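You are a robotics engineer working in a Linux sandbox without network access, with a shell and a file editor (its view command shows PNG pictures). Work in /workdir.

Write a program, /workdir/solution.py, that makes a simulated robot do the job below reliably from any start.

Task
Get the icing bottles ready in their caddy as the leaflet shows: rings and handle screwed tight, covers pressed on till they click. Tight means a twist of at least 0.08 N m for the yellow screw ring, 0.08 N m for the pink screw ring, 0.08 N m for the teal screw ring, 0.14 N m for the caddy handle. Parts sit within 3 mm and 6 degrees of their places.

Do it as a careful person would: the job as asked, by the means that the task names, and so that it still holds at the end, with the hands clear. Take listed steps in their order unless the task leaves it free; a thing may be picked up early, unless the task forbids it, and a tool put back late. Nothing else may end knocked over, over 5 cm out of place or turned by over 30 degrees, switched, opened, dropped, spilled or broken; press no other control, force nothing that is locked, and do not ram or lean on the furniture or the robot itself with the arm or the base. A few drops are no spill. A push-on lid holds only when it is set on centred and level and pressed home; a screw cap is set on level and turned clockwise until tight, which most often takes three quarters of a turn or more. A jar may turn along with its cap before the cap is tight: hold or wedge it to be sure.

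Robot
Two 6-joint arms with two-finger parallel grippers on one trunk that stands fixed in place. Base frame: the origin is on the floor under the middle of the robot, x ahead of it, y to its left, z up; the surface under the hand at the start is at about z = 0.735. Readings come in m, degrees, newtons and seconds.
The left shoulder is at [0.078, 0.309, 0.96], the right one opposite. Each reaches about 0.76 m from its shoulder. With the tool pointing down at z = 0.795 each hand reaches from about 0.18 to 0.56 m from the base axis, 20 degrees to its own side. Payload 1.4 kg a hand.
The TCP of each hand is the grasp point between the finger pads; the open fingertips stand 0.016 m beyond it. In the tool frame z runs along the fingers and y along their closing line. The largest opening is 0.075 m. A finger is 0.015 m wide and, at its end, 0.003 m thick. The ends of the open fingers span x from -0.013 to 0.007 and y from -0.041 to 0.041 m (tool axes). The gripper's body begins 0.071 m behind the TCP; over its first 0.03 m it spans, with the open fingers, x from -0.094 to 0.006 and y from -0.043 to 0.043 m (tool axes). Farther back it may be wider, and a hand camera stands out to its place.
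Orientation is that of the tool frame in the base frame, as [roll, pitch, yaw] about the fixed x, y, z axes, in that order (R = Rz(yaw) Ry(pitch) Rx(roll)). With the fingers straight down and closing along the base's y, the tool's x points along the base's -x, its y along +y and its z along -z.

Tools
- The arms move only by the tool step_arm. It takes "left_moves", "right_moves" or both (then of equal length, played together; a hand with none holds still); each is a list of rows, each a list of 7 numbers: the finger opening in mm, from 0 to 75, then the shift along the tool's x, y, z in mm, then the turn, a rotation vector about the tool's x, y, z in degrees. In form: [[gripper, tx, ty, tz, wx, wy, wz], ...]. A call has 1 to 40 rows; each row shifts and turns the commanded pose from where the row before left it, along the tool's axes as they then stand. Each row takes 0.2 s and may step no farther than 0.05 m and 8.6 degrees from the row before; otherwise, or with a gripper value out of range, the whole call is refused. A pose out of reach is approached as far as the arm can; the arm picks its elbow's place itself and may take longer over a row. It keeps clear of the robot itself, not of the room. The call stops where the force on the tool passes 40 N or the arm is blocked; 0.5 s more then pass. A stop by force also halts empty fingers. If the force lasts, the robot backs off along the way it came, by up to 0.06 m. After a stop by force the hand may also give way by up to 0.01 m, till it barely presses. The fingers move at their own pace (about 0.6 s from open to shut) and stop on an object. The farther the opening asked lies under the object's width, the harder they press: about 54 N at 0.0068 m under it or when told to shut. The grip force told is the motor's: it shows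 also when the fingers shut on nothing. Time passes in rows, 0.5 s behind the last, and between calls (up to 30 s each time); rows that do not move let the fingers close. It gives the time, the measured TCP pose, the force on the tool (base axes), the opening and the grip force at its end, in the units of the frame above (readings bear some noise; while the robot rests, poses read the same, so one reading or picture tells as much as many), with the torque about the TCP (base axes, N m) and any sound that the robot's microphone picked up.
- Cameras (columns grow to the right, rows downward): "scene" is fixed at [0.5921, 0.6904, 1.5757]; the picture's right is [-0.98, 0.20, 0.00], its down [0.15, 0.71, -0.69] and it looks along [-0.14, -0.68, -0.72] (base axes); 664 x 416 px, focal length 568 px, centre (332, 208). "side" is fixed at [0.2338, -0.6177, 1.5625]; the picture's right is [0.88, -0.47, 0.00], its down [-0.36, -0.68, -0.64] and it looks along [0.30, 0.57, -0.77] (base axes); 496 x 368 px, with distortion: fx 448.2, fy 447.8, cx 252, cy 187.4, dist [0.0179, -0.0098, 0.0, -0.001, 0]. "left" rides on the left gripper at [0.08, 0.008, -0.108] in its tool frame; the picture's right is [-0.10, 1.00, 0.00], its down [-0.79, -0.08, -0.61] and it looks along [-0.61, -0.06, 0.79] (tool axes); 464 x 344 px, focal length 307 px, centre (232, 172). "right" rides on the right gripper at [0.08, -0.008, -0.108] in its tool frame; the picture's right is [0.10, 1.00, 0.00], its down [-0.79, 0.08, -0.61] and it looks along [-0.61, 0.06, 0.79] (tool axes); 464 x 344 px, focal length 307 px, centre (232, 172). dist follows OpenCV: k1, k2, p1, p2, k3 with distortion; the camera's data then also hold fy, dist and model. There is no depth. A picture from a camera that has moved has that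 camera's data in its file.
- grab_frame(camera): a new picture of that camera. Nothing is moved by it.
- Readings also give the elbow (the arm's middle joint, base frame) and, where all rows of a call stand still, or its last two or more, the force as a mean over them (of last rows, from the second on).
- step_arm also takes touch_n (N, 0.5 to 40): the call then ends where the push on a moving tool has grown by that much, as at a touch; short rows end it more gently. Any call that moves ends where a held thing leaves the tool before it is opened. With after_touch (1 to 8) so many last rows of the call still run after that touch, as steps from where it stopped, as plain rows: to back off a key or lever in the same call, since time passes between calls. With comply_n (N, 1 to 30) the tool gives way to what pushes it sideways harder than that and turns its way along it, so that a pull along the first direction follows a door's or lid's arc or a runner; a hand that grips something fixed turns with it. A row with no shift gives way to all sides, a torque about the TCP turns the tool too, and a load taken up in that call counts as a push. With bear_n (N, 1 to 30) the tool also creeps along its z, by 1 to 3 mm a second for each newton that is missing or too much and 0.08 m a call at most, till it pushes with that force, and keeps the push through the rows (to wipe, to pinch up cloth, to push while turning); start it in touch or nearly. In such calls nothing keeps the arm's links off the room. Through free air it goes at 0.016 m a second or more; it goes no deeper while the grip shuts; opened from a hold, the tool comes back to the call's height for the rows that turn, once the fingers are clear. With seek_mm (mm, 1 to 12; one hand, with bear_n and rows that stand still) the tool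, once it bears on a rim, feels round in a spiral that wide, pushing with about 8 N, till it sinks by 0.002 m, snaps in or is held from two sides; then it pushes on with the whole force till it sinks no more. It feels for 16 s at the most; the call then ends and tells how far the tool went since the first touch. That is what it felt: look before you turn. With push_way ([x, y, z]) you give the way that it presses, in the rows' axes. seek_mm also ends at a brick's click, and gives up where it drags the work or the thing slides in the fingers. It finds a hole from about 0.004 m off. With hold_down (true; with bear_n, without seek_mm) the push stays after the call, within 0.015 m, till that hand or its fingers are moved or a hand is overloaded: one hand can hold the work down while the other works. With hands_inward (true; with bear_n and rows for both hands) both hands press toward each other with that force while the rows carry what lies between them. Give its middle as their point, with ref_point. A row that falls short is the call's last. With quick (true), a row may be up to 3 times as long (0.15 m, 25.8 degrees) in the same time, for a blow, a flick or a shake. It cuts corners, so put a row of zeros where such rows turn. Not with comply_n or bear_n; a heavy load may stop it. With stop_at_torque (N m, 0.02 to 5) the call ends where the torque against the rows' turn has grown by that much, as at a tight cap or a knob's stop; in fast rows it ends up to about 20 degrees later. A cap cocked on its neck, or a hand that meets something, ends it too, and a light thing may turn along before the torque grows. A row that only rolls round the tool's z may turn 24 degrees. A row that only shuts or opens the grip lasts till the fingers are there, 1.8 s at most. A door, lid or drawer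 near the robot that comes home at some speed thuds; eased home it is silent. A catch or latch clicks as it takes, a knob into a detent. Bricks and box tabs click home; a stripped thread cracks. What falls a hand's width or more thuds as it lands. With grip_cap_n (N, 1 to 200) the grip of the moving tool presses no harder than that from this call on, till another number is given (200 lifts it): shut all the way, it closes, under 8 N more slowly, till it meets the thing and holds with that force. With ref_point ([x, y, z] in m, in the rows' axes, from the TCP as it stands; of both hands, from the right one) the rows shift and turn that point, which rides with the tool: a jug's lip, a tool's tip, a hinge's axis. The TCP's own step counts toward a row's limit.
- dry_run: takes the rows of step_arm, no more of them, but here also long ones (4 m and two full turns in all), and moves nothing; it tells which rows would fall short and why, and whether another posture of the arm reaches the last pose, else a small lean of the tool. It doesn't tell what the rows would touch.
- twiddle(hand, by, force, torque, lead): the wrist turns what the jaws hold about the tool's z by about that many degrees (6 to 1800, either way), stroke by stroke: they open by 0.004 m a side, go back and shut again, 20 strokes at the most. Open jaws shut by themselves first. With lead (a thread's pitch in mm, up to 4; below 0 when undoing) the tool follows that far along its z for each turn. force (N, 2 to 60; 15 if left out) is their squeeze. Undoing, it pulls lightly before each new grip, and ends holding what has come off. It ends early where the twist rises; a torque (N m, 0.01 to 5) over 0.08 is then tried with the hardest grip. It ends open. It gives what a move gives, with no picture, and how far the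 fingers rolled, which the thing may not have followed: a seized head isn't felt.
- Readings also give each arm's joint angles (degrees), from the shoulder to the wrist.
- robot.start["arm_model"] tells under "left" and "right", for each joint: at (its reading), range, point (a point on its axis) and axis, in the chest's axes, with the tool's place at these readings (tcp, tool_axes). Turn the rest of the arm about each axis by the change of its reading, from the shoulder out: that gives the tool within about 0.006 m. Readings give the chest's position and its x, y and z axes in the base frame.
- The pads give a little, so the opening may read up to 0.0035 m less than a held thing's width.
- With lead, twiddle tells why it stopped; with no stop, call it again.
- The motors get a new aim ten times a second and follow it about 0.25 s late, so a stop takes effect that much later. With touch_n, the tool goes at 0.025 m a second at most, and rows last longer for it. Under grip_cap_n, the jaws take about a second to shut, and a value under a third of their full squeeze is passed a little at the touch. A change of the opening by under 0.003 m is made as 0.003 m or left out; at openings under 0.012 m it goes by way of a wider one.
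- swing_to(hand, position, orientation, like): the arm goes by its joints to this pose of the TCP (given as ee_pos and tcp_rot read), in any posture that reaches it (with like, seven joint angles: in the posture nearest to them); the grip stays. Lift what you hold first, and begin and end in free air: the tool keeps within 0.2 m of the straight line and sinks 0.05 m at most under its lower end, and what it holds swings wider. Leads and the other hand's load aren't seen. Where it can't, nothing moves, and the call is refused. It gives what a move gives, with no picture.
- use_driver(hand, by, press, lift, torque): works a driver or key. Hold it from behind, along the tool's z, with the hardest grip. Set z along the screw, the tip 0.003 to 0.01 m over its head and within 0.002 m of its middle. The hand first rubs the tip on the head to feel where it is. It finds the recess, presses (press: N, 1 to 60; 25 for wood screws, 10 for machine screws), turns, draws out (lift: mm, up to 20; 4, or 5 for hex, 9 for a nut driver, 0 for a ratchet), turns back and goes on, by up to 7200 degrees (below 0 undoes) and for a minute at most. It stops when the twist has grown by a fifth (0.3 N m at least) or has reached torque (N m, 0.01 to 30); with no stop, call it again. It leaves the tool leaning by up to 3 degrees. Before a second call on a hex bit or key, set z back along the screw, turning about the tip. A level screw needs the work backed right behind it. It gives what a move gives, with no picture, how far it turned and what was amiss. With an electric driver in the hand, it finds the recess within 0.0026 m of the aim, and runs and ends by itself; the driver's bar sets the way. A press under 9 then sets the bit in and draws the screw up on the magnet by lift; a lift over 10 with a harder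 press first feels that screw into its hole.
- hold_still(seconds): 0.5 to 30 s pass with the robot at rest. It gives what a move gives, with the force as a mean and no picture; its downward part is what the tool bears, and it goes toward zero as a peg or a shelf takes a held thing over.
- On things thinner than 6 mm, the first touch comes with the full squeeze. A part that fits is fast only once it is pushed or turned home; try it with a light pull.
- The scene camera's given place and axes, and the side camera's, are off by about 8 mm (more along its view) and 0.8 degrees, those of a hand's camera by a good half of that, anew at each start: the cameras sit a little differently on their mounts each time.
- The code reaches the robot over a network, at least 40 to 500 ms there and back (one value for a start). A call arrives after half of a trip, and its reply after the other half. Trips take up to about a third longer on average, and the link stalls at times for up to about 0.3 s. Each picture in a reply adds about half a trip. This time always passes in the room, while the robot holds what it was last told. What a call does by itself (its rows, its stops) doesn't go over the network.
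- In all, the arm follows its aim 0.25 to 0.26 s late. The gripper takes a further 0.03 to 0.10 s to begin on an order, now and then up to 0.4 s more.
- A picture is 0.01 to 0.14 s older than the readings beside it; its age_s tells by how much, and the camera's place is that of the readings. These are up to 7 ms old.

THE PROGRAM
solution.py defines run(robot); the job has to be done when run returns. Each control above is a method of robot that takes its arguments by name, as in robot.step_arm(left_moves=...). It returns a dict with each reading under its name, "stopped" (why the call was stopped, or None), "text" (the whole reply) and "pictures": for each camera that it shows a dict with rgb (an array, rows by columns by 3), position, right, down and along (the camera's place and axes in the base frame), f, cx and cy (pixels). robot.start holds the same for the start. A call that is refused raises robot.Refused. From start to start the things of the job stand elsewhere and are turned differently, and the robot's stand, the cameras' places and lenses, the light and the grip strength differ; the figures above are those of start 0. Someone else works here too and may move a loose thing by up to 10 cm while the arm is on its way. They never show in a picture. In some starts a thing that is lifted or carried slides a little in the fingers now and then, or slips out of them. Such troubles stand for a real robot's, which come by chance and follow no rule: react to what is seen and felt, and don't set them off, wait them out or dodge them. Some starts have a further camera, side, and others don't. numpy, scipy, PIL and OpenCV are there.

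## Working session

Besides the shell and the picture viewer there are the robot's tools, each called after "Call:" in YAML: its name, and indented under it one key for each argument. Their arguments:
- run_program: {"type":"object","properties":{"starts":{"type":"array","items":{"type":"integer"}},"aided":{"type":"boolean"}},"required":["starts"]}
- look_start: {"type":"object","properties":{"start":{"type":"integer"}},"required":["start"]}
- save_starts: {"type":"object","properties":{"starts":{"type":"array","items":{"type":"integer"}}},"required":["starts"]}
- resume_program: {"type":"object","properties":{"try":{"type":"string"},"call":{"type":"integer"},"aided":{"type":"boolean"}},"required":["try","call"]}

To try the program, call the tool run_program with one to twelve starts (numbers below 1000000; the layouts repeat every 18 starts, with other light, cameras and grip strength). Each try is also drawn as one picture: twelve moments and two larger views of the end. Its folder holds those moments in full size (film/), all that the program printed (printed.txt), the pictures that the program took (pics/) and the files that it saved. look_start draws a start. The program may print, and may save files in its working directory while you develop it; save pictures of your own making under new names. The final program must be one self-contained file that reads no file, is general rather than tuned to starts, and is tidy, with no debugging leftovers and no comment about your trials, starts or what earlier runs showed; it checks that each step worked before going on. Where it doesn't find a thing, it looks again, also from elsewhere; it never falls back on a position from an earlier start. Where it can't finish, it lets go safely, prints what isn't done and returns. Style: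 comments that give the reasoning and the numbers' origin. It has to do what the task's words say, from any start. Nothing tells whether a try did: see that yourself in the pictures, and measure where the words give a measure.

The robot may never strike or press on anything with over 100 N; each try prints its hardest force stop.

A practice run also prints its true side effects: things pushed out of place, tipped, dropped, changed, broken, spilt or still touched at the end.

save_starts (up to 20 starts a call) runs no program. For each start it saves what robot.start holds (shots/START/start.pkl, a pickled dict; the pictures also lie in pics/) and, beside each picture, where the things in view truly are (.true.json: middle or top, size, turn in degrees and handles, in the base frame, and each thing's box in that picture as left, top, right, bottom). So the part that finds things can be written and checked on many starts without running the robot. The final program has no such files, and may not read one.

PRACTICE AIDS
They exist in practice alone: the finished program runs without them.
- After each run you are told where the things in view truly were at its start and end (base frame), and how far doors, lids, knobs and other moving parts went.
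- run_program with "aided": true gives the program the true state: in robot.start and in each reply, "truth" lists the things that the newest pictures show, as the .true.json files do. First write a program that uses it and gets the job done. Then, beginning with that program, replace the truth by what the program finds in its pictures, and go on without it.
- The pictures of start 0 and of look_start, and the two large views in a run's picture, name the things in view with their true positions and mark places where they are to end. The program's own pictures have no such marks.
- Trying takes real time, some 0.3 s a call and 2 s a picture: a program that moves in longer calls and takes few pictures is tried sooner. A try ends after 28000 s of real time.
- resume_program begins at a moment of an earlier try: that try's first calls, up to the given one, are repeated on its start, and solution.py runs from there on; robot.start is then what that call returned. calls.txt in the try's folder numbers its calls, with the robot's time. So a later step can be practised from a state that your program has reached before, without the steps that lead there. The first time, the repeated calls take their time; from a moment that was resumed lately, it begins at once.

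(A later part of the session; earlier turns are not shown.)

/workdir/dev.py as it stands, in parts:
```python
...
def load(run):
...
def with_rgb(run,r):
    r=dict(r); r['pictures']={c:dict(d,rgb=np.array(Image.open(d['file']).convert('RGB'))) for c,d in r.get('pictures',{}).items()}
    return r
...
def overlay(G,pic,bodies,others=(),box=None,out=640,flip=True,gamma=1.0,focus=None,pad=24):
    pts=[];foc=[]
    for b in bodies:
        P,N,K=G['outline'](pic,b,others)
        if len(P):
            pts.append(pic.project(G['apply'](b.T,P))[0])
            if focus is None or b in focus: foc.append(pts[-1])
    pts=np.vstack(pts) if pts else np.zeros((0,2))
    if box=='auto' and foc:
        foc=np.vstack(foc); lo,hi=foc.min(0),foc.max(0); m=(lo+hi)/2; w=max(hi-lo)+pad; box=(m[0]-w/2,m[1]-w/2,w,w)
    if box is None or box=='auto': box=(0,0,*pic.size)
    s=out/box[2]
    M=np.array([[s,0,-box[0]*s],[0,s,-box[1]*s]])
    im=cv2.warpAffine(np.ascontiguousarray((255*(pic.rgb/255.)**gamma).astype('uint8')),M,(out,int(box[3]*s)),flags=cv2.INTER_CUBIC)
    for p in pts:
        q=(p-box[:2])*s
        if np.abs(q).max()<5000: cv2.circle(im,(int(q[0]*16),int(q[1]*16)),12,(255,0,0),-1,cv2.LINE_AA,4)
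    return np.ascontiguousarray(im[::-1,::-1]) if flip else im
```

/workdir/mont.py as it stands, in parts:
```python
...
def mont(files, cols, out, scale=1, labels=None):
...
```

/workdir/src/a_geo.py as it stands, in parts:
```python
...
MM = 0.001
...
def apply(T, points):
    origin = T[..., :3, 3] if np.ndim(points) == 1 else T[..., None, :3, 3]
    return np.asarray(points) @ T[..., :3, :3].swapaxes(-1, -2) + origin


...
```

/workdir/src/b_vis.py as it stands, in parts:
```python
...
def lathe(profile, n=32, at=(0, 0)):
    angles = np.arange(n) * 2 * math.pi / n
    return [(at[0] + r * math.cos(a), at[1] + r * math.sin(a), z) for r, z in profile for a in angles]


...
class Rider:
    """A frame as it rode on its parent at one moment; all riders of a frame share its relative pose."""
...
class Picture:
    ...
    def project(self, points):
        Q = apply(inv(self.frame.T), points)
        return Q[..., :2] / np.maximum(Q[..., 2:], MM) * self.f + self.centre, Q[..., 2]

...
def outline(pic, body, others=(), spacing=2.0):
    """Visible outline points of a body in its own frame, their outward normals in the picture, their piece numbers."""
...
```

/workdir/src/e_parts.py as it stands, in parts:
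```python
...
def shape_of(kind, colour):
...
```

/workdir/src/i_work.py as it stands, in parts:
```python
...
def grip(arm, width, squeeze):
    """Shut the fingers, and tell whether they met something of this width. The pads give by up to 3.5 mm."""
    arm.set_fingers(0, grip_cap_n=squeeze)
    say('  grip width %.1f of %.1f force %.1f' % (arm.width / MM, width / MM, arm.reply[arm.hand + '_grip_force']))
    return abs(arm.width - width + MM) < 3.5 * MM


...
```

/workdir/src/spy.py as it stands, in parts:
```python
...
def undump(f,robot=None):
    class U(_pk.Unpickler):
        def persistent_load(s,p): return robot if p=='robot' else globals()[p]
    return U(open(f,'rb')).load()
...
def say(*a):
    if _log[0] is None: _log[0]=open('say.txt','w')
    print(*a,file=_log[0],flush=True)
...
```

```bash
cd /workdir; cat > sh.py <<'E'
import sys,re
# compact view of say.txt: sh.py run first last
L=[l.rstrip() for l in open('runs/%s/say.txt'%sys.argv[1]) if 'fit@' not in l][int(sys.argv[2]):int(sys.argv[3])]
buf=[]
for l in L:
    m=re.match(r'\s+turn (\d+) lag \[(.*?)\].*? M (\S+) .*?y(-?\d+) t(\d+) foot (\d+) \|(.*)',l)
    if m: buf.append('%s:%s M%s y%s f%s'%(m[1],m[2].split()[2],m[3],m[4],m[6])+(' '+m[7].split('foot')[-1][3:] if '[' in m[7] else '')); cad=m[7].split()[0] if m[7].split() else ''; continue
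    if l.startswith(('  part','  back')): continue
    if buf: print('    ',' | '.join(buf),'cad',cad); buf=[]
    print(l[:170].replace('grip width','g'))
E
python3 sh.py 014_start3 75 260
```

```text
  g 32.3 of 32.4 force 5.9
     1160:-0.3 M0.07 y132 f94 | 1190:-0.4 M0.05 y102 f94 | 1220:-0.5 M0.08 y73 f94 | 1250:-0.3 M0.07 y42 f94 cad y-85
  g 32.3 of 32.4 force 5.7
     1280:-0.3 M0.02 y13 f94 | 1310:-0.4 M0.04 y-17 f94 | 1340:-0.4 M0.05 y-47 f93 | 1370:-0.3 M0.01 y-77 f93 cad y-85
  g 32.3 of 32.4 force 5.9
     1400:-0.3 M0.04 y-107 f93 | 1430:-0.5 M0.10 y-137 f93 | 1460:-0.5 M0.07 y-167 f93 | 1490:-0.6 M0.03 y163 f93 cad y-85
  g 32.3 of 32.4 force 5.9
     1520:-0.3 M0.03 y133 f92 | 1550:-0.6 M0.04 y103 f92 | 1580:-0.4 M0.03 y73 f92 | 1610:-0.4 M0.05 y43 f92 cad y-85
  g 32.3 of 32.4 force 6.2
     1640:-0.5 M0.10 y14 f92 | 1670:-0.5 M0.03 y-16 f92 | 1700:-1.3 M0.12 y-45 f92 | 1730:-0.6 M0.07 y-57 f91 cad y-85
  g 32.5 of 32.4 force 6.2
     1760:-0.5 M0.10 y-57 f91 | 1790:-0.9 M0.09 y-57 f91 | 1820:-0.2 M0.10 y-57 f91 | 1850:-0.6 M0.11 y-57 f91 cad y-85
  slipped
  g 32.5 of 32.4 force 9.2
     1880:-0.5 M0.10 y-57 f91 | 1910:-0.9 M0.10 y-57 f91 | 1940:-1.2 M0.14 y-57 f91 | 1970:-1.3 M0.04 y-57 f91 cad y-85
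  slipped
  g 32.4 of 32.4 force 10.8
     2000:-1.2 M0.12 y-57 f91 | 2030:-0.9 M0.08 y-57 f91 | 2060:0.4 M0.02 y-54 f92 ['stopped in row 9 (left hand): the held thing left the tool; the commanded pose is now the measured one'] | 2090:0.7 M0.02 y-54 f92 cad y-85
  slipped
  final [-0.9  0.3 -7.7 -0.6  0.1  0.0] [-0.9  0.3 -0.1] y-54 t0 foot 91
== step 9 t 1222 call 196
cover seat z 100.34878688826387
pick cover right lean 29 cost 7.2 rest 0
  at [-0.5  0.3  1.1] [0.1 1.1 0.6]
  g 23.8 of 24.3 force 26.0
  in hand [-0.4  0.0  0.4  0.0  1.4  0.0] width 23.8 [-0.2 -0.3  0.2]
TROUBLE the cover is not where it was [None, None] [-2.2 -0.2 -0.7] y-12 t97 foot 12
  find cover [('0.75', 0, array([271.8, 122.8, 745.2])), ('0.24', 0, array([ 406.8, -168.7,  745.2])), ('0.18', 0, array([303.5, 289.7, 745.2]))]
pick cover left lean 33 cost 3.2 rest None
  at [ 0.6 -1.3 -0.5] [-0.4  0.5  1.7]
  g 23.8 of 24.3 force 25.8
  in hand [ 0.5 -0.1 -1.2 -0.0  1.2  0.0] width 23.8 [-0.4 -1.0 -1.4]
  watch d 0.30 angle 111 elev 16 free 17 cost 4.5
  over [ 0.9 -0.7 15.9 -0.5 -1.1 -0.7] grip [-0.4 -0.0 -0.9 -0.0 -1.4  0.0]
  over [ 0.3 -0.8  7.3 -0.1 -1.0 -0.2] grip [ 0.4  0.0 -0.5 -0.0 -0.9  0.1]
  on cone [-0.5 -0.8 17.4 -0.1 -0.2  0.1] [-0.6  0.5  1.1]
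  entered [ 0.8  0.6  2.6  0.2  0.4 -0.0] [-0.3  0.9  2.9] [-1.4  1.3  0.1] y-3 t3 foot 109
  seen [ 0.3  0.2  1.7 -0.3 -0.4  0.1]
   press 6 [ 0.4  0.4  1.9 -0.3 -0.4  0.1] [-1.9  0.3 -0.9] y-3 t2 foot 109
   press 9 [ 0.4  0.2  2.2 -0.4 -0.4  0.1] [-2.0  0.3 -0.6] y-3 t1 foot 109
   press 12 [ 0.3 -0.2  1.6 -0.4 -0.4  0.2] [-2.4  0.4 -1.2] y-3 t1 foot 109
   press 16 [ 0.3 -0.2  1.6 -0.4 -0.4  0.2] [-2.4  0.4 -1.2] y-3 t1 foot 109
   press 20 [ 0.1 -0.4  1.3 -0.5 -0.3  0.1] [-2.6  0.6  0.5] y-3 t0 foot 108 ['heard: snap']
   press 25 [ 0.0 -0.3  0.6 -0.4 -0.3  0.2] [-2.5  0.7 -0.2] y-2 t0 foot 108
   press 30 [-0.6  0.9 -0.3 -0.3  0.1  0.4] [-1.4  1.1 -2.1] y-2 t1 foot 108
  final [-0.5 -0.4  0.6 -0.1 -0.7  0.0] [-1.7 -0.2 -0.1] y-2 t0 foot 108
== step 7 t 1418 call 266
pick teal ring right lean 8 cost 0.5 rest None
  at [0.8 0.9 1.2] [-1.9 -0.7  1.3]
  g 32.7 of 32.4 force 15.3
  in hand [ 0.2  0.1  0.5  0.1 -0.6  0.0] width 32.7 [ 0.3 -0.4 -1.0]
  watch d 0.33 angle 114 elev 10 free 20 cost 4.6
  over [ 3.9 -2.4 14.9 -1.0 -0.2  2.0] grip [ 0.6 -0.0 -1.0 -0.1  1.0  0.0]
  over [ 1.6 -0.1  5.3 -0.5 -0.1  0.0] grip [ 0.1 -0.0 -0.1  0.0  0.1  0.0]
  on cone [ 0.9 -0.0  8.6 -0.1  0.0 -0.3] [-0.5  0.5  0.2]
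  entered [ 0.4 -0.8 -0.6  0.1  0.0 -0.2] [0.3 0.2 4.5] [-0.3 -0.2 -2.7] y-129 t1 foot 100
  seen [ 0.2 -0.8  0.3  0.9  0.8 -0.1] [-0.4  0.5 -1.9] y-129 t1 foot 100
     25:0.0 M0.05 y-154 f100 | 50:-0.0 M0.02 y-179 f100 cad y-85
  stroke plan right lean 15 angle 120 cost 1.2
  at [1.5 1.5 3.5] [-1.7  0.0 -0.6]
  g 33.0 of 32.4 force 7.7
     80:-0.5 M0.01 y152 f100 | 110:-0.5 M0.05 y122 f100 | 140:-0.4 M0.05 y92 f100 | 170:-0.4 M0.02 y62 f100 cad y-85
  g 32.9 of 32.4 force 9.5
     200:-0.5 M0.05 y33 f99 | 230:-0.4 M0.04 y3 f99 | 260:-0.5 M0.01 y-27 f99 | 290:-0.7 M0.04 y-57 f99 cad y-85
  g 33.0 of 32.4 force 5.3
     320:-0.7 M0.01 y-86 f99 | 350:-0.4 M0.03 y-116 f99 | 380:-0.6 M0.03 y-146 f98 | 410:-0.7 M0.04 y-176 f98 cad y-85
  g 33.0 of 32.4 force 4.0
     440:-0.5 M0.05 y155 f98 | 470:-0.6 M0.05 y125 f98 | 500:-0.5 M0.05 y95 f98 | 530:-0.7 M0.04 y66 f98 cad y-85
  g 32.9 of 32.4 force 9.2
     560:-0.6 M0.05 y36 f98 | 590:-0.5 M0.05 y6 f97 | 620:-0.5 M0.00 y-23 f97 | 650:-0.6 M0.08 y-54 f97 cad y-85
  g 32.9 of 32.4 force 10.5
     680:-0.6 M0.04 y-83 f97 | 710:-0.6 M0.02 y-113 f97 | 740:-0.6 M0.04 y-143 f97 | 770:-0.7 M0.07 y-173 f96 cad y-85
  g 33.0 of 32.4 force 6.3
     800:-0.7 M0.05 y158 f96 | 830:-0.6 M0.02 y128 f96 | 860:-0.5 M0.04 y98 f96 | 890:-0.6 M0.06 y68 f96 cad y-85
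  g 32.9 of 32.4 force 9.5
     920:-0.5 M0.03 y39 f96 | 950:-0.5 M0.06 y9 f95 | 980:-0.6 M0.00 y-21 f95 | 1010:-0.5 M0.03 y-51 f95 cad y-85
  g 32.9 of 32.4 force 5.9
     1040:-0.5 M0.03 y-80 f95 | 1070:-0.8 M0.02 y-110 f95 | 1100:-0.6 M0.06 y-140 f95 | 1130:-0.4 M0.01 y-170 f95 cad y-85
  g 32.9 of 32.4 force 5.1
     1160:-0.4 M0.03 y161 f94 | 1190:-0.5 M0.04 y131 f94 | 1220:-0.6 M0.03 y101 f94 | 1250:-0.6 M0.04 y72 f94 cad y-85
  g 32.7 of 32.4 force 7.3
     1280:-0.6 M0.02 y43 f94 | 1310:-0.5 M0.04 y13 f94 | 1340:-0.8 M0.05 y-17 f93 | 1370:-0.7 M0.04 y-47 f93 cad y-85
  g 32.5 of 32.4 force 5.5
```

```bash
cd /workdir; python3 sh.py 014_start3 260 2000 | grep -v "^  g 32" | awk '{ if ($0 ~ /^ +[0-9]+:/) { split($1,a,":"); if (a[1]<1600) next }; print }' | cut -c1-230
```

```text
     1640:-0.6 M0.05 y48 f92 | 1670:-0.6 M0.05 y18 f92 | 1700:-1.2 M0.12 y-9 f92 | 1730:-1.2 M0.23 y-24 f91 cad y-85
     1760:-1.2 M0.22 y-24 f91 | 1790:-1.7 M0.24 y-24 f91 | 1820:-1.5 M0.14 y-24 f91 | 1850:-1.2 M0.13 y-24 f91 cad y-85
  slipped
     1880:-1.4 M0.25 y-24 f91 | 1910:-2.2 M0.29 y-24 f91 | 1940:-2.6 M0.35 y-24 f91 | 1970:-2.2 M0.37 y-24 f91 cad y-85
  slipped
     2000:-2.8 M0.41 y-24 f91 | 2030:-2.8 M0.40 y-24 f91 | 2060:-2.7 M0.39 y-24 f91 | 2090:-2.5 M0.39 y-24 f91 cad y-85
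  slipped
  final [-0.4  0.3 -9.2  1.0  1.1 -0.0] [-1.1  1.0 -1.8] y-24 t0 foot 91
== step 10 t 1939 call 462
cover seat z 100.54216812426908
pick cover right lean 33 cost 3.3 rest None
  at [1.0 0.2 1.6] [-2.3  0.4  0.7]
  g 23.7 of 24.3 force 26.4
  in hand [ 0.6  0.0 -1.5  0.0  1.1 -0.0] width 23.7 [ 2.0 -0.8 -0.7]
  watch d 0.30 angle 107 elev 16 free 20 cost 4.1
  over [ 0.1 -1.7 14.6  0.4  0.6 -1.3] grip [-0.9  0.1  1.1 -0.0  0.5  0.0]
  over [-1.9 -1.3  8.7  0.0  0.5 -0.8] grip [ 0.0  0.1 -0.1 -0.1  0.5  0.1]
  on cone [-1.0  0.9 15.3  0.1  0.1  0.2] [0.1 0.2 0.0]
  entered [-0.1 -0.6  0.8  0.1  0.1 -0.0] [0.1 0.4 0.0] [-1.4  0.6 -1.8] y161 t1 foot 109
  seen [ 0.3 -0.7  0.3  0.3 -0.3  1.4]
   press 6 [-0.1 -1.1  0.2  0.4 -0.2  1.3] [-0.9  0.5 -2.3] y161 t1 foot 109
   press 9 [-0.2 -1.2  0.1  0.4 -0.2  1.2] [-0.9  0.3 -2.4] y161 t1 foot 109
   press 12 [-0.4 -1.4  0.1  0.4 -0.2  1.2] [-0.8  1.1 -2.4] y161 t1 foot 109
   press 16 [-1.0 -1.1 -0.2  0.8 -0.0  1.2] [-1.1  0.7 -2.7] y161 t1 foot 109
   press 20 [-1.2 -0.6 -0.4  1.0  0.1  1.3] [-1.5  0.6 -2.9] y161 t1 foot 109
   press 25 [-1.9  0.1 -1.3  1.4  0.5  1.3] [-1.3  1.2 -2.8] y161 t1 foot 108 ['heard: snap']
   press 30 [-2.9  0.2 -2.7  1.6  1.0  1.2] [-1.6  1.3 -4.2] y161 t2 foot 108
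  final [-0.1  0.1 -0.7  0.3 -1.3  0.0] [-2.3  1.6 -1.7] y161 t0 foot 108
== step 8 t 2031 call 500
pick yellow ring right lean 8 cost 0.6 rest None
  at [-0.4 -0.6  0.1] [-1.5 -1.0  0.0]
  in hand [-0.4 -0.0  1.0  0.1 -0.5 -0.0] width 32.1 [ 1.8 -0.2 -1.3]
  watch d 0.36 angle 99 elev 28 free 23 cost 4.0
  over [-1.6 -1.4 18.1 -0.8  0.1 -0.8] grip [ 0.4  0.1 -0.7  0.2  0.4 -0.0]
  over [-1.1  0.2  6.3 -0.2 -0.1 -0.5] grip [ 0.0  0.0 -0.1  0.1 -0.0 -0.0]
  on cone [-0.7  0.8  7.6  0.4 -0.1 -0.1] [ 1.1  1.1 -1.0]
  entered [-0.6 -1.1  0.2 -0.1 -0.1 -0.1] [3.5 4.3 5.7] [-0.2  0.9 -1.2] y-43 t0 foot 100
  seen [-0.5 -0.1  0.4 -0.2 -0.3 -0.6] [-0.4  0.1 -2.2] y-43 t0 foot 100
  stroke plan left lean 10 angle 120 cost 1.2
  at [-0.1  0.6 -0.3] [-1.0  0.8 -0.8]
  g 33.1 of 32.4 force 7.2
  g 33.0 of 32.4 force 7.2
     1640:-0.3 M0.01 y130 f92 | 1670:-0.2 M0.04 y100 f92 | 1700:-0.9 M0.14 y71 f92 | 1730:-1.5 M0.23 y62 f91 cad y-85
     1760:-1.4 M0.19 y62 f91 | 1790:-1.2 M0.21 y62 f91 | 1820:-1.6 M0.18 y62 f91 | 1850:-0.0 M0.03 y65 f92 cad y-85
  slipped
  g 0.0 of 32.4 force 40.8
     1880:-0.6 M-0.01 y65 f91 | 1910:-0.4 M0.02 y65 f91 | 1940:-0.1 M0.00 y65 f91 | 1970:0.1 M0.02 y65 f91 cad y-85
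  slipped
  g 0.0 of 32.4 force 40.9
     2000:-0.2 M0.00 y65 f91 | 2030:-0.0 M-0.01 y65 f91 | 2060:0.3 M0.01 y64 f91 | 2090:0.1 M0.00 y65 f91 cad y-85
  slipped
  final [ 1.7 -0.1 -6.0  0.3 -0.1  0.0] [-0.8  2.7  1.3] y65 t0 foot 91
== step 11 t 2554 call 695
cover seat z 100.6349473371736
pick cover right lean 33 cost 3.2 rest None
  at [-0.3  0.3  0.6] [-0.8  0.0  1.5]
  g 23.8 of 24.3 force 25.9
  in hand [ 1.0  0.1 -0.8  0.0 -1.5 -0.1] width 23.8 [ 0.4  0.1 -1.2]
  watch d 0.30 angle 100 elev 16 free 20 cost 3.7
TROUBLE the cover is not where it was [None, None] [-1.8  1.8 -1.0] y104 t2 foot 152
  find cover [('0.29', 0, array([339.3,  58.3, 745.2])), ('0.26', 1, array([ 347.4, -406.9,  750.5])), ('0.19', 0, array([625.1, 166.0, 745.2]))]
  find cover [('0.26', 1, array([ 347.4, -406.9,  750.5])), ('0.19', 0, array([625.2, 166.0, 745.2])), ('0.18', 0, array([314.6, 281.9, 745.2]))]
  find cover [('0.43', 0, array([316.5, 296.0, 745.1])), ('0.22', 0, array([621.0, 163.7, 745.2])), ('0.18', 1, array([ 346.9, -407.8,  750.5]))]
TROUBLE no way was found to take the cover to its place [None, None] [ -80.5  248.0 -114.9] y97 t0 foot 109
TROUBLE no way was found to take the cover to its place [None, None] [ -80.5  248.0 -114.9] y97 t0 foot 109
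TROUBLE no way was found to take the cover to its place [None, None] [ -80.5  248.0 -114.9] y97 t0 foot 109
Traceback (most recent call last):
  File "solution.py", line 1929, in run
    if start==3: main(robot,room,[6,9,7,10,8,11,12,13],{6:[4,7,10],7:[7,14,25],8:[10,30,54],12:[8,15,30]})
                 ~~~~^^^^^^^^^^^^^^^^^^^^^^^^^^^^^^^^^^^^^^^^^^^^^^^^^^^^^^^^^^^^^^^^^^^^^^^^^^^^^^^^^^^^^
  File "solution.py", line 1912, in main
    else: raise Trouble('gave up')
          ^^^^^^^^^^^^^^^^^^^^^^^^
<run_path>.Trouble: gave up
```

```bash
cd /workdir; python3 sh.py 015_start13 0 2000 | cut -c1-260 | head -90
```

```text
== step 12 t 551 call 0
pick handle left lean 19 cost 5.6 rest 0
  at [ 0.4 -0.6  1.6] [ 1.5  0.7 -0.5]
  g 29.0 of 29.2 force 45.0
  in hand [ 1.6  0.1 -1.7  0.0  0.3  0.1] width 29.0 [ 1.6  0.3 -1.6]
  in hand [-0.1 -0.0  0.2  0.0 -0.1  0.0] width 29.0 [-0.7  0.2  0.3]
  put down [ 0.2  0.5 -0.1] [-2.5  0.8  0.7] [-1.0  0.6  6.6]
pick handle left lean 31 cost 2.4 rest None
  at [ 1.5 -1.0  1.2] [-0.7  0.1  0.7]
  g 28.7 of 29.2 force 45.6
  in hand [ 1.0  0.1  1.1 -0.4 -0.5  0.5] width 28.7 [ 1.2 -0.5 -2.3]
  watch d 0.27 angle 89 elev 10 free 4 cost 6.1
  over [-1.2 -0.0 16.8 -0.3  0.4  0.5] grip [-1.8  0.1  0.2  0.1  0.5 -0.2]
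  over [-0.7  1.1  7.4 -0.0  0.0  0.2] grip [-0.3 -0.0  0.4 -0.0  0.0 -0.0]
  dropped True [0.1 0.1 0.7 0.3 0.6 0.0] [0.0 0.0 0.1]
  entered [ 0.8 -0.4 -3.2 -0.1  0.0  0.0] [ 1.8 -0.3 -1.5] [ 0.2  0.5 -0.1] y174 t1 foot 36
  seen [-0.0  0.1 -3.7 -0.0 -0.2  0.2] [0.4 0.6 0.4] y174 t0 foot 35
     25:-0.3 M0.00 y150 f35 | 50:-0.1 M0.03 y125 f35 cad y-85
  stroke plan left lean 25 angle 120 cost 1.6
  at [ 0.1  0.3 -3.3] [-0.6  0.2  0.2]
  g 29.4 of 29.2 force 7.2
     80:-0.6 M0.07 y95 f35 | 110:-0.5 M0.04 y66 f35 | 140:-0.6 M0.03 y36 f35 | 170:-0.5 M0.01 y6 f35 cad y-85
  g 29.4 of 29.2 force 5.9
     200:-0.4 M0.04 y-23 f34 | 230:-0.4 M0.04 y-53 f34 | 260:-0.5 M0.02 y-83 f34 | 290:-0.5 M0.06 y-112 f34 cad y-85
  g 29.4 of 29.2 force 7.5
     320:-0.5 M0.01 y-141 f34 | 350:-0.4 M0.03 y-170 f34 | 380:-0.4 M0.07 y161 f34 | 410:-0.3 M0.04 y133 f34 cad y-85
  g 29.7 of 29.2 force 6.8
     440:-0.4 M0.07 y104 f34 | 470:-0.5 M0.06 y75 f34 | 500:-0.4 M0.05 y45 f33 | 530:-0.4 M0.01 y16 f33 cad y-85
  g 29.7 of 29.2 force 7.3
     560:-0.5 M0.05 y-13 f33 | 590:-0.5 M0.03 y-43 f33 | 620:-0.4 M0.04 y-73 f33 | 650:-0.3 M0.02 y-102 f33 cad y-85
  g 29.4 of 29.2 force 5.4
     680:-0.5 M0.06 y-132 f33 | 710:-0.5 M0.04 y-162 f33 | 740:-0.3 M0.05 y168 f33 | 770:-0.3 M0.05 y138 f33 cad y-85
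  g 29.4 of 29.2 force 5.3
     800:-0.4 M0.03 y111 f32 | 830:-0.5 M0.07 y82 f32 | 860:-0.3 M0.00 y52 f32 | 890:-0.2 M0.05 y23 f32 cad y-85
  g 29.4 of 29.2 force 7.3
     920:-0.3 M0.06 y-6 f32 | 950:-0.4 M0.03 y-35 f32 | 980:-0.3 M-0.01 y-63 f32 | 1010:-0.4 M0.04 y-91 f32 cad y-85
  g 29.4 of 29.2 force 6.8
     1040:-0.5 M0.01 y-120 f32 | 1070:-0.5 M0.01 y-150 f32 | 1100:-0.5 M0.02 y-179 f31 | 1130:-0.3 M0.05 y152 f31 cad y-85
  g 29.7 of 29.2 force 6.6
     1160:-0.5 M0.04 y123 f31 | 1190:-0.4 M0.06 y94 f31 | 1220:-0.5 M0.06 y64 f31 | 1250:-0.2 M0.03 y35 f31 cad y-85
  g 29.7 of 29.2 force 5.5
     1280:-0.4 M0.03 y5 f31 | 1310:-0.4 M0.04 y-24 f31 | 1340:-0.3 M0.05 y-54 f31 | 1370:-0.5 M0.02 y-84 f31 cad y-85
  g 29.0 of 29.2 force 9.3
     1400:-0.4 M-0.01 y-113 f30 | 1430:-0.5 M0.03 y-143 f30 | 1460:-1.1 M0.17 y-170 f30 | 1490:-0.7 M0.12 y-177 f30 cad y-85
  g 29.4 of 29.2 force 6.6
     1520:-0.8 M0.15 y-177 f30 | 1550:-1.0 M0.09 y-177 f30 | 1580:-0.4 M0.10 y-177 f30 | 1610:-0.6 M0.10 y-177 f30 cad y-85
  slipped
  g 29.0 of 29.2 force 10.4
     1640:-0.4 M0.03 y179 f30 | 1670:-0.9 M0.10 y179 f30 | 1700:-0.6 M0.10 y179 f30 | 1730:-0.5 M0.08 y179 f30 cad y-85
  slipped
  g 29.0 of 29.2 force 14.4
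     1760:-1.2 M0.16 y174 f30 | 1790:-1.6 M0.21 y174 f30 | 1820:-1.4 M0.16 y174 f30 | 1850:-0.9 M0.12 y174 f30 cad y-85
  slipped
  g 29.0 of 29.2 force 26.8
     1880:-1.5 M0.21 y174 f30 | 1910:-1.7 M0.29 y172 f30 | 1940:-2.1 M0.44 y171 f30 | 1970:-2.4 M0.42 y164 f30 cad y-95
  slipped
  final [-1.7  2.2 -4.8 -1.7 -0.7 -0.0] [ 1.9 -0.7  4.2] y164 t0 foot 30
== step 13 t 1045 call 208
pick brush left lean 0 cost 1.1 rest None
  at [0.5 0.9 1.0] [-0.5 -0.3 -0.2]
  g 11.2 of 10.7 force 23.3
  in hand [ 1.9 -0.1  0.0  0.2  1.9  0.0] width 10.9 [ 0.3 -0.4 -0.5]
  watch d 0.36 angle 96 elev 16 free 22 cost 4.2
  over [-5.1 -3.3 16.2 -0.3  0.1  0.3] grip [ 0.9  0.0 -1.6 -0.2  0.3  0.0]
  over [-2.8  1.0  8.1  0.9  0.3 -0.0] grip [ 0.4  0.0 -0.7 -0.0 -0.9  0.0]
  dropped True [-6.2 -4.3 22.2  0.3  0.1 -0.1] [-1.4  0.8  4.1]
  dipped [ -4.8 -10.0  21.3  -1.5  -0.0   0.1] [-0.9  0.4  5.3]
  entered [-4.1 -8.8 23.0 -2.5  1.3 -0.2] [-1.1  0.0  4.5] [ 2.2  0.0 -1.0] y36 t4 foot 30
  NO ENTRY
  over [-5.9 -3.0  3.7  9.1 -6.4  0.0] grip [-0.8 -0.1  1.6  0.3 -3.1 -0.0]
  over [-0.3  0.8  6.7  1.3  0.3 -0.1] grip [-0.0  0.0 -0.7  0.0 -1.2  0.0]
  dropped True [-4.5 -4.2 20.8  0.9  0.2  0.0] [-1.1  0.4  1.7]
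  dipped [-3.4 -6.6 20.2 -0.9 -0.1 -0.1] [-0.5  0.5  4.4]
  entered [-3.0 -5.8 21.3 -1.7  0.9  0.0] [-1.0  0.2  5.2] [ 1.4 -1.7 -2.6] y37 t3 foot 30
  NO ENTRY
  over [-1.9 -3.5  6.1  8.3 -7.1  0.2] grip [ 0.9 -0.2  0.2  0.1 -1.6 -0.0]
  over [-1.1  1.7  5.6  1.6  0.3  0.2] grip [-0.2  0.0 -0.4 -0.1 -1.6  0.0]
  over [-1.8 -1.1  7.2  0.2  0.3  0.3] grip [ 0.6  0.1 -0.5 -0.1 -0.0  0.0]
  dropped True [-4.8 -4.1 21.2  0.1  0.1  0.3] [-1.4  0.0  2.8]
  dipped [-3.0 -8.5 20.8 -1.6 -0.2 -0.3] [-0.8  0.3  3.6]
  entered [-2.6 -6.9 21.9 -2.2  1.0 -0.1] [-1.3  0.7  4.0] [ 1.7 -1.3 -2.0] y39 t4 foot 30
  NO ENTRY
  over [-2.8 -3.7  8.1  8.2 -6.8  0.3] grip [ 0.5 -0.2  0.2  0.1 -2.1 -0.0]
  over [-0.7  0.5  6.1  1.0  0.0 -0.1] grip [ 0.1  0.0  0.1  0.0 -1.3  0.0]
  dropped False [-4.8 -4.6 20.4  0.5 -0.1  0.1] [-1.2  0.5  2.6]
  dipped [-3.9 -7.5 20.1 -1.2 -0.1 -0.1] [0.0 1.0 3.3]
  entered [-2.6 -7.1 21.2 -2.2  0.9 -0.3] [-1.1  0.6  3.3] [ 2.1 -0.0 -2.7] y40 t4 foot 30
  NO ENTRY
  over [-5.4 -4.6 10.2  8.8 -6.0  0.0] grip [ 0.7 -0.1 -0.2 -0.1 -3.0 -0.0]
  over [-0.8  0.6  5.7  1.3  0.1  0.3] grip [ 0.2  0.1  0.1  0.1 -1.2  0.0]
```

```bash
cd /workdir; grep -B3 "TROUBLE the cover" runs/014_start3/say.txt | cut -c1-200; python3 -c "
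from dev import *
L=[x for x in load('014_start3') if x[0]=='step_arm' and 'snap' in x[2]['text']]
print({k:v for k,v in L[0][2].items() if not any(w in k for w in ('left','right','chest','truth','text'))})
print([t for t in L[0][2]['truth'] if 'caddy' in t['name'] or 'cover' in t['name'] or 'nozzle' in t['name']])"; cat mont.py; grep "fit@" runs/015_start13/say.txt | sed -n 8,22p | cut -c1-160
```

```text
   fit@209 cov 0.23(73) fix [-0.3 -0.3  0.3] | err [-2.7  3.1 -0.9] y-95 t97 foot 47
  in hand [-0.4  0.0  0.4  0.0  1.4  0.0] width 23.8 [-0.2 -0.3  0.2]
   fit@213 cov 0.05(69) fix [0.0 0.0 0.0] | err [-2.2 -0.2 -0.7] y-12 t97 foot 11
TROUBLE the cover is not where it was [None, None] [-2.2 -0.2 -0.7] y-12 t97 foot 12
--
  in hand [ 1.0  0.1 -0.8  0.0 -1.5 -0.1] width 23.8 [ 0.4  0.1 -1.2]
  watch d 0.30 angle 100 elev 16 free 20 cost 3.7
   fit@714 cov 0.20(35)/0.07(92) cad 0.61(96)/0.00(0) bot 0.67(67)/0.00(0) noz 0.41(33)/0.28(81) rin 0.29(55)/0.43(38) fix [ 0.4 -0.1  0.1] [-0.7  0.4  0.6] | err [-1.8  1.8 -0.0] y104 t2 foot 152
TROUBLE the cover is not where it was [None, None] [-1.8  1.8 -1.0] y104 t2 foot 152
{'stopped': None, 'time_s': 1403.3, 'heard': 'snap', 'pictures': {}, 'cpu': 24.36407125, 'n': 260}
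[{'name': 'bottle caddy', 'centre': [0.427, 0.006, 0.756], 'size': [0.188, 0.191, 0.042], 'yaw': -85.0, 'tilt': 0, 'foot_top_z': [0.735, 0.777]}, {'name': 'piping nozzle', 'centre': [0.48, 0.01, 0.854], 'size': [0.022, 0.021, 0.034], 'yaw': 107.0, 'tilt': 0, 'foot_top_z': [0.837, 0.871]}, {'name': 'piping nozzle', 'centre': [0.406, -0.042, 0.854], 'size': [0.022, 0.021, 0.034], 'yaw': -92.0, 'tilt': 0, 'foot_top_z': [0.837, 0.871]}, {'name': 'piping nozzle', 'centre': [0.397, 0.048, 0.854], 'size': [0.022, 0.021, 0.034], 'yaw': 163.0, 'tilt': 0, 'foot_top_z': [0.837, 0.871]}, {'name': 'nozzle brush', 'centre': [0.341, 0.295, 0.796], 'size': [0.012, 0.012, 0.112], 'yaw': -90.0, 'tilt': 0, 'foot_top_z': [0.74, 0.852]}, {'name': 'nozzle cover', 'centre': [0.48, 0.01, 0.858], 'size': [0.025, 0.024, 0.031], 'yaw': -3.0, 'tilt': 0, 'foot_top_z': [0.843, 0.874]}, {'name': 'nozzle cover', 'centre': [0.413, -0.181, 0.746], 'size': [0.025, 0.024, 0.031], 'yaw': 24.0, 'tilt': 97, 'foot_top_z': [0.733, 0.76]}, {'name': 'nozzle cover', 'centre': [0.361, -0.177, 0.746], 'size': [0.025, 0.024, 0.031], 'yaw': -4.0, 'tilt': 97, 'foot_top_z': [0.733, 0.76]}, {'name': 'caddy handle', 'centre': [0.604, 0.203, 0.747], 'size': [0.03, 0.03, 0.163], 'yaw': 119.0, 'tilt': 87, 'foot_top_z': [0.728, 0.766]}]
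import sys, numpy as np
from PIL import Image, ImageDraw
def mont(files, cols, out, scale=1, labels=None):
    ims=[Image.open(f).convert('RGB') if isinstance(f,str) else Image.fromarray(f) for f in files]
    ims=[im.resize((int(im.width*scale),int(im.height*scale)),Image.LANCZOS) for im in ims]
    w=max(i.width for i in ims); h=max(i.height for i in ims)
    rows=(len(ims)+cols-1)//cols
    M=Image.new('RGB',(w*cols,h*rows))
    for k,im in enumerate(ims):
        d=ImageDraw.Draw(im)
        lab=labels[k] if labels else (files[k][-30:] if isinstance(files[k],str) else str(k))
        d.text((3,3),lab,fill=(255,0,0))
        M.paste(im,((k%cols)*w,(k//cols)*h))
    M.save(out)
if __name__=='__main__':
    mont(sys.argv[4:],int(sys.argv[2]),sys.argv[1],float(sys.argv[3]))
   fit@30 han 0.37(140) fix [-0.1 -0.1  0.3] | err [ 0.1  0.1 -1.5] y-17 t87 foot 39
   fit@37 han 0.27(140)/0.22(158) cad 0.00(0)/0.32(182) fix [ 0.2 -0.1  0.0] [0.4 0.5 0.9] | err [-0.6  1.3  0.9] y175 t1 foot 58
   fit@40 han 0.29(139)/0.31(168) cad 0.00(0)/0.31(181) fix [ 0.0 -0.2 -0.1] [0.4 0.3 0.8] | err [-0.4 -0.2  0.5] y174 t1 foot 49
   fit@48 han 0.29(139)/0.29(179) cad 0.00(0)/0.31(164) fix [-0.3 -0.5 -0.4] [0.3 0.2 1.0] | err [0.4 0.6 0.4] y174 t0 foot 35
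   fit@58 han 0.38(163) fix [-0.8 -0.3 -0.9] | err [-1.8 -0.2  2.9] y125 t0 foot 35
   fit@60 han 0.31(200) fix [-1.6 -0.4 -1.8] | err [-1.0  0.1  2.9] y125 t0 foot 35
   fit@71 han 0.30(204) fix [-1.7 -0.2 -1.9] | err [-1.0  0.9  3.2] y6 t0 foot 35
   fit@80 han 0.28(211) fix [-1.8 -0.2 -2.0] | err [-0.9  1.0  2.8] y-112 t0 foot 34
   fit@89 han 0.29(216) fix [-1.9 -0.2 -1.9] | err [-0.8  1.5  3.9] y133 t0 foot 34
   fit@98 han 0.30(212) fix [-1.9 -0.3 -2.0] | err [-0.6  1.5  3.7] y16 t0 foot 33
   fit@107 han 0.28(215) fix [-2.0 -0.2 -2.1] | err [-0.9  1.3  4.2] y-102 t0 foot 33
   fit@116 han 0.29(216) fix [-2.1 -0.2 -2.1] | err [-0.9  1.7  3.9] y138 t0 foot 33
   fit@125 han 0.28(209) fix [-2.1 -0.2 -2.3] | err [-0.6  0.9  3.1] y23 t0 foot 32
   fit@134 han 0.29(216) fix [-2.1 -0.3 -2.2] | err [-0.6  1.5  4.6] y-91 t0 foot 32
   fit@143 han 0.28(213) fix [-2.2 -0.3 -2.3] | err [-0.9  1.6  3.8] y152 t0 foot 31
```

```bash
cd /workdir; python3 mont.py tmp/a.png 2 0.8 runs/014_start3/fits/0213_0.jpg runs/014_start3/fits/0714_0.jpg runs/014_start3/fits/0714_1.jpg runs/015_start13/fits/0040_1.jpg; ls runs/015_start13/fits | sed -n 30,50p | tr '\n' ' '
```

```text
0188_0.jpg 0197_0.jpg 0208_0.jpg 0208_1.jpg 0212_0.jpg 0214_0.jpg 0219_0.jpg 0228_0.jpg 0228_1.jpg 0231_0.jpg 0231_1.jpg 0238_0.jpg 0238_1.jpg 0241_0.jpg 0241_1.jpg 0249_0.jpg 0249_1.jpg 0252_0.jpg 0252_1.jpg 0255_0.jpg 0255_1.jpg 
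```

View /workdir/tmp/a.png

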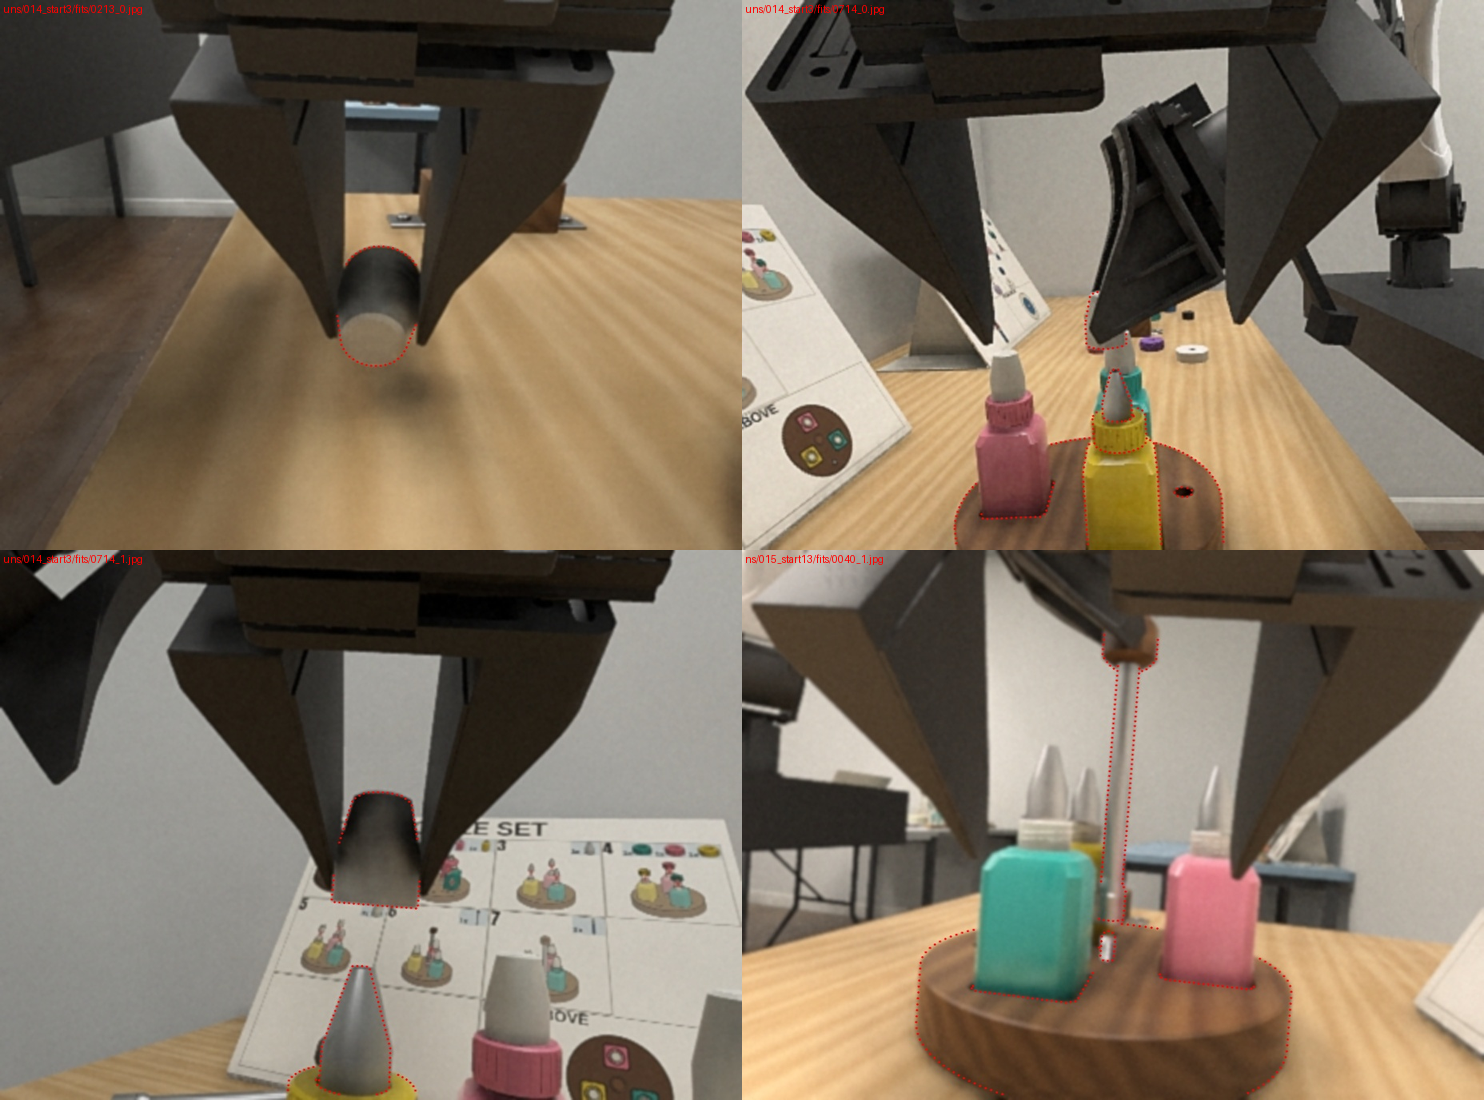

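```bash
cd /workdir; cat replay.py; cat crop.py; cat r6.py | head -40
```

```text
from fake import *
class Replay:
    """answers with a run's logged replies; strict=False lets the arguments differ"""
    class Refused(Exception): pass
    class End(BaseException): pass
    def __init__(s,run,skip=0):
        s.run=run; s.L=[x for x in load(run) if x[0]!='note']; s.start=s.last=with_rgb(run,s.L[0][2]); s.i=skip; s.truth=s.start.get('truth'); s.off=None
    @property
    def n(s): return s.i
    def note(s,*a): pass
    def __getattr__(s,name):
        if name.startswith('_'): raise AttributeError(name)
        def call(**k):
            s.i+=1
            if s.i>=len(s.L): raise s.End('log ends')
            n,a,r=s.L[s.i]
            if n=='refused': raise s.Refused(r[1])
            if n!=name or set(a)!=set(k): raise s.End(f'call {s.i}: {name} {list(k)} but logged {n} {list(a)}')
            if 'time_s' in r: s.last=r
            if name=='grab_frame' and r.get('truth'): s.truth=r['truth']
            return with_rgb(s.run,r)
        return call
from dev import *
def crop(run,name,w=200,out=390):
    im=np.array(Image.open(f'/workdir/runs/{run}/fits/{name}.jpg')).astype(int)
    m=(im[...,0]>200)&(im[...,1]<70)&(im[...,2]<70); y,x=np.nonzero(m)
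    if not len(x): return np.zeros((out,out,3),'uint8')
    cx,cy=(x.min()+x.max())/2,(y.min()+y.max())/2; w=max(w,np.ptp(x)+40,np.ptp(y)+40); s=out/w
    return cv2.warpAffine(im.astype('uint8'),np.array([[s,0,-(cx-w/2)*s],[0,s,-(cy-w/2)*s]]),(out,out),flags=cv2.INTER_CUBIC)
if __name__=='__main__':
    A=[a.split(':') for a in sys.argv[1:]]
    mont([crop(r,n if '_' in n else '%04d_0'%int(n)) for r,n in A],4,'/workdir/tmp/a.png',1,sys.argv[1:])
from r2 import *
L=[x for x in load('012_start3') if x[0] not in('note','refused')]
ch=Chain(-1); prev=None
def rd(r):
    T=shift(*r['left_ee_pos']); T[:3,:3]=Rotation.from_euler('xyz',r['left_tcp_rot'],degrees=True).as_matrix(); return ch.ik(T)
np.set_printoptions(precision=2)
for n,k,r in L:
    if n=='step_arm' and 'left_moves' in k:
        q=rd(r)
        if any(a<r['n']<b for a,b in((131,139),(150,158),(192,200),(231,239))): print(r['n'],len(k['left_moves']),(q-prev)/DEG)
        prev=q
for run,n in(('012_start0',110),('012_start3',161),('012_start3',322)):
    r=[x[2] for x in load(run) if x[0]=='step_arm' and x[2]['n']==n][0]; B=[]
    for h,s in(('left',-1),('right',1)):
        q=np.radians(np.delete(r[h+'_joint angles'],2)); c=Chain(s); B.append(np.vstack([arm_balls(c,q),carried(c.fk(q),finger_balls(r[h+'_width']))]))
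    D=norm(B[0][:,None,:3]-B[1][:,:3])-B[0][:,3:]-B[1][:,3]; i,j=np.unravel_index(D.argmin(),D.shape); print(run,n,'gap %.3f'%D.min(),i,j,len(B[0]))
```

```bash
cd /workdir; cat > ck.py <<'E'
from replay import *
G=lib('spy'); globals().update({k:v for k,v in G.items() if not k.startswith('__') and k not in('load','runs')})
_L={}
def ck(run,i):
    """room at a checkpoint with the two last pictures"""
    f=glob.glob(f'/workdir/runs/{run}/ck{i:02d}_*')[0]; n=int(f.split('_')[-1][:-4]); room=undump(f,None)
    if run not in _L: _L[run]={x[2]['n']:x for x in load(run) if x[0] not in('note','refused')}
    pics=[]
    for arm in room.arms:
        r=[_L[run][k][2] for k in (n-1,n) if arm.hand in _L[run][k][2].get('pictures',{})][-1]
        pics.append(Picture(with_rgb(run,r)['pictures'][arm.hand],Rider(arm.camera,arm.tool),[arm.tool],arm.gain))
    for p in room.parts: p.shape=shape_of(p.kind,p.colour)
    return room,pics,r.get('truth')
def mark(im,pic,pts,box,out,col):
    s=out/box[2]
    for p in pic.project(pts)[0]:
        q=(p-box[:2])*s; q=np.array(im.shape[1::-1])-1-q
        if np.abs(q).max()<5000: cv2.circle(im,(int(q[0]*16),int(q[1]*16)),12,col,-1,cv2.LINE_AA,4)
def boxof(pic,pts,pad=14):
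    uv=pic.project(pts)[0]; lo,hi=uv.min(0),uv.max(0); m=(lo+hi)/2; w=max(hi-lo)+pad; return np.array([m[0]-w/2,m[1]-w/2,w,w])
E
cat > s1.py <<'E'
from ck import *
ims=[]
for run,i in (('013_start3',1),('013_start13',1),('013_start0',2)):
    room,pics,_=ck(run,i); c=room.parts[0]
    for pic in pics:
        if len(outline(pic,c)[0])<150: continue
        box=boxof(pic,apply(c.T,c.shape[0].corners)); im=overlay(G,pic,[c],room.parts,box,760)
        for z,col in((27.4,(0,255,0)),(30,(0,120,255))): mark(im,pic,apply(c.T,np.array(lathe([(94,z)],60))*MM),box,760,col)
        ims.append(im[170:-150])
mont(ims[:4],2,'tmp/a.png')
E
python3 s1.py
```

```text
Traceback (most recent call last):
  File "/workdir/s1.py", line 7, in <module>
    box=boxof(pic,apply(c.T,c.shape[0].corners)); im=overlay(G,pic,[c],room.parts,box,760)
                                                     ~~~~~~~^^^^^^^^^^^^^^^^^^^^^^^^^^^^^^
  File "/workdir/dev.py", line 36, in overlay
    if box=='auto' and foc:
       ^^^^^^^^^^^
ValueError: The truth value of an array with more than one element is ambiguous. Use a.any() or a.all()
```

View /workdir/tmp/a.png

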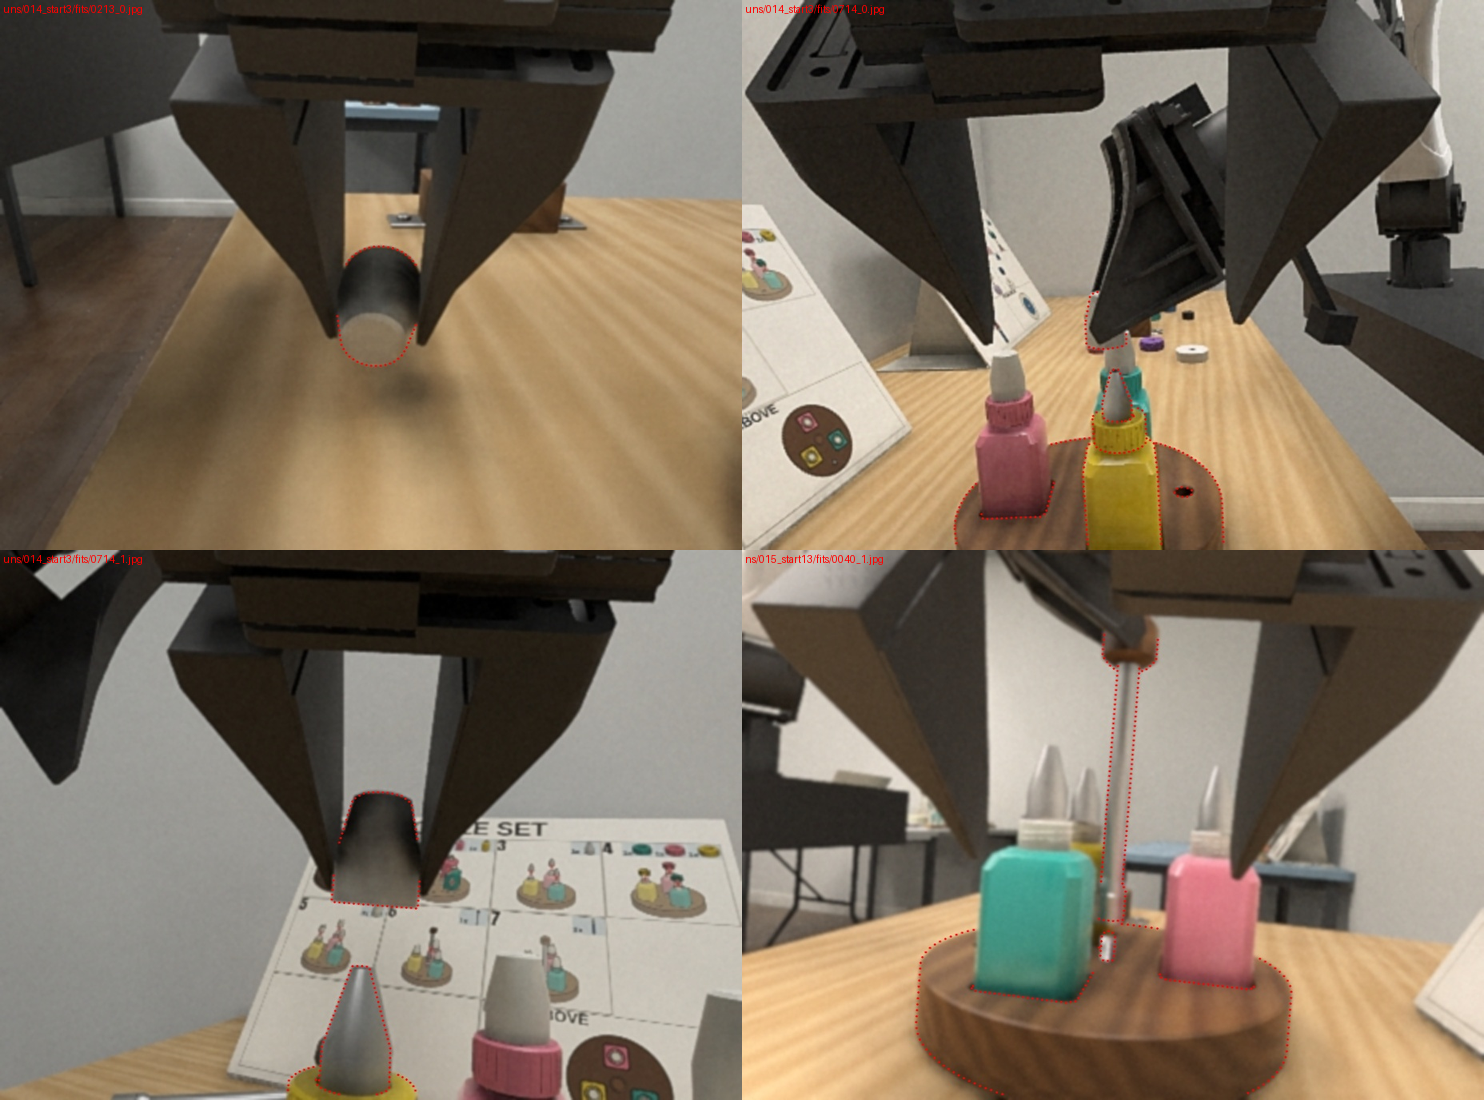

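```bash
cd /workdir; sed -i "s/    pts=\[\];foc=\[\]/    pts=[];foc=[]; box=tuple(box) if isinstance(box,np.ndarray) else box/" dev.py; python3 s1.py && echo ok
```

```text
ok
```

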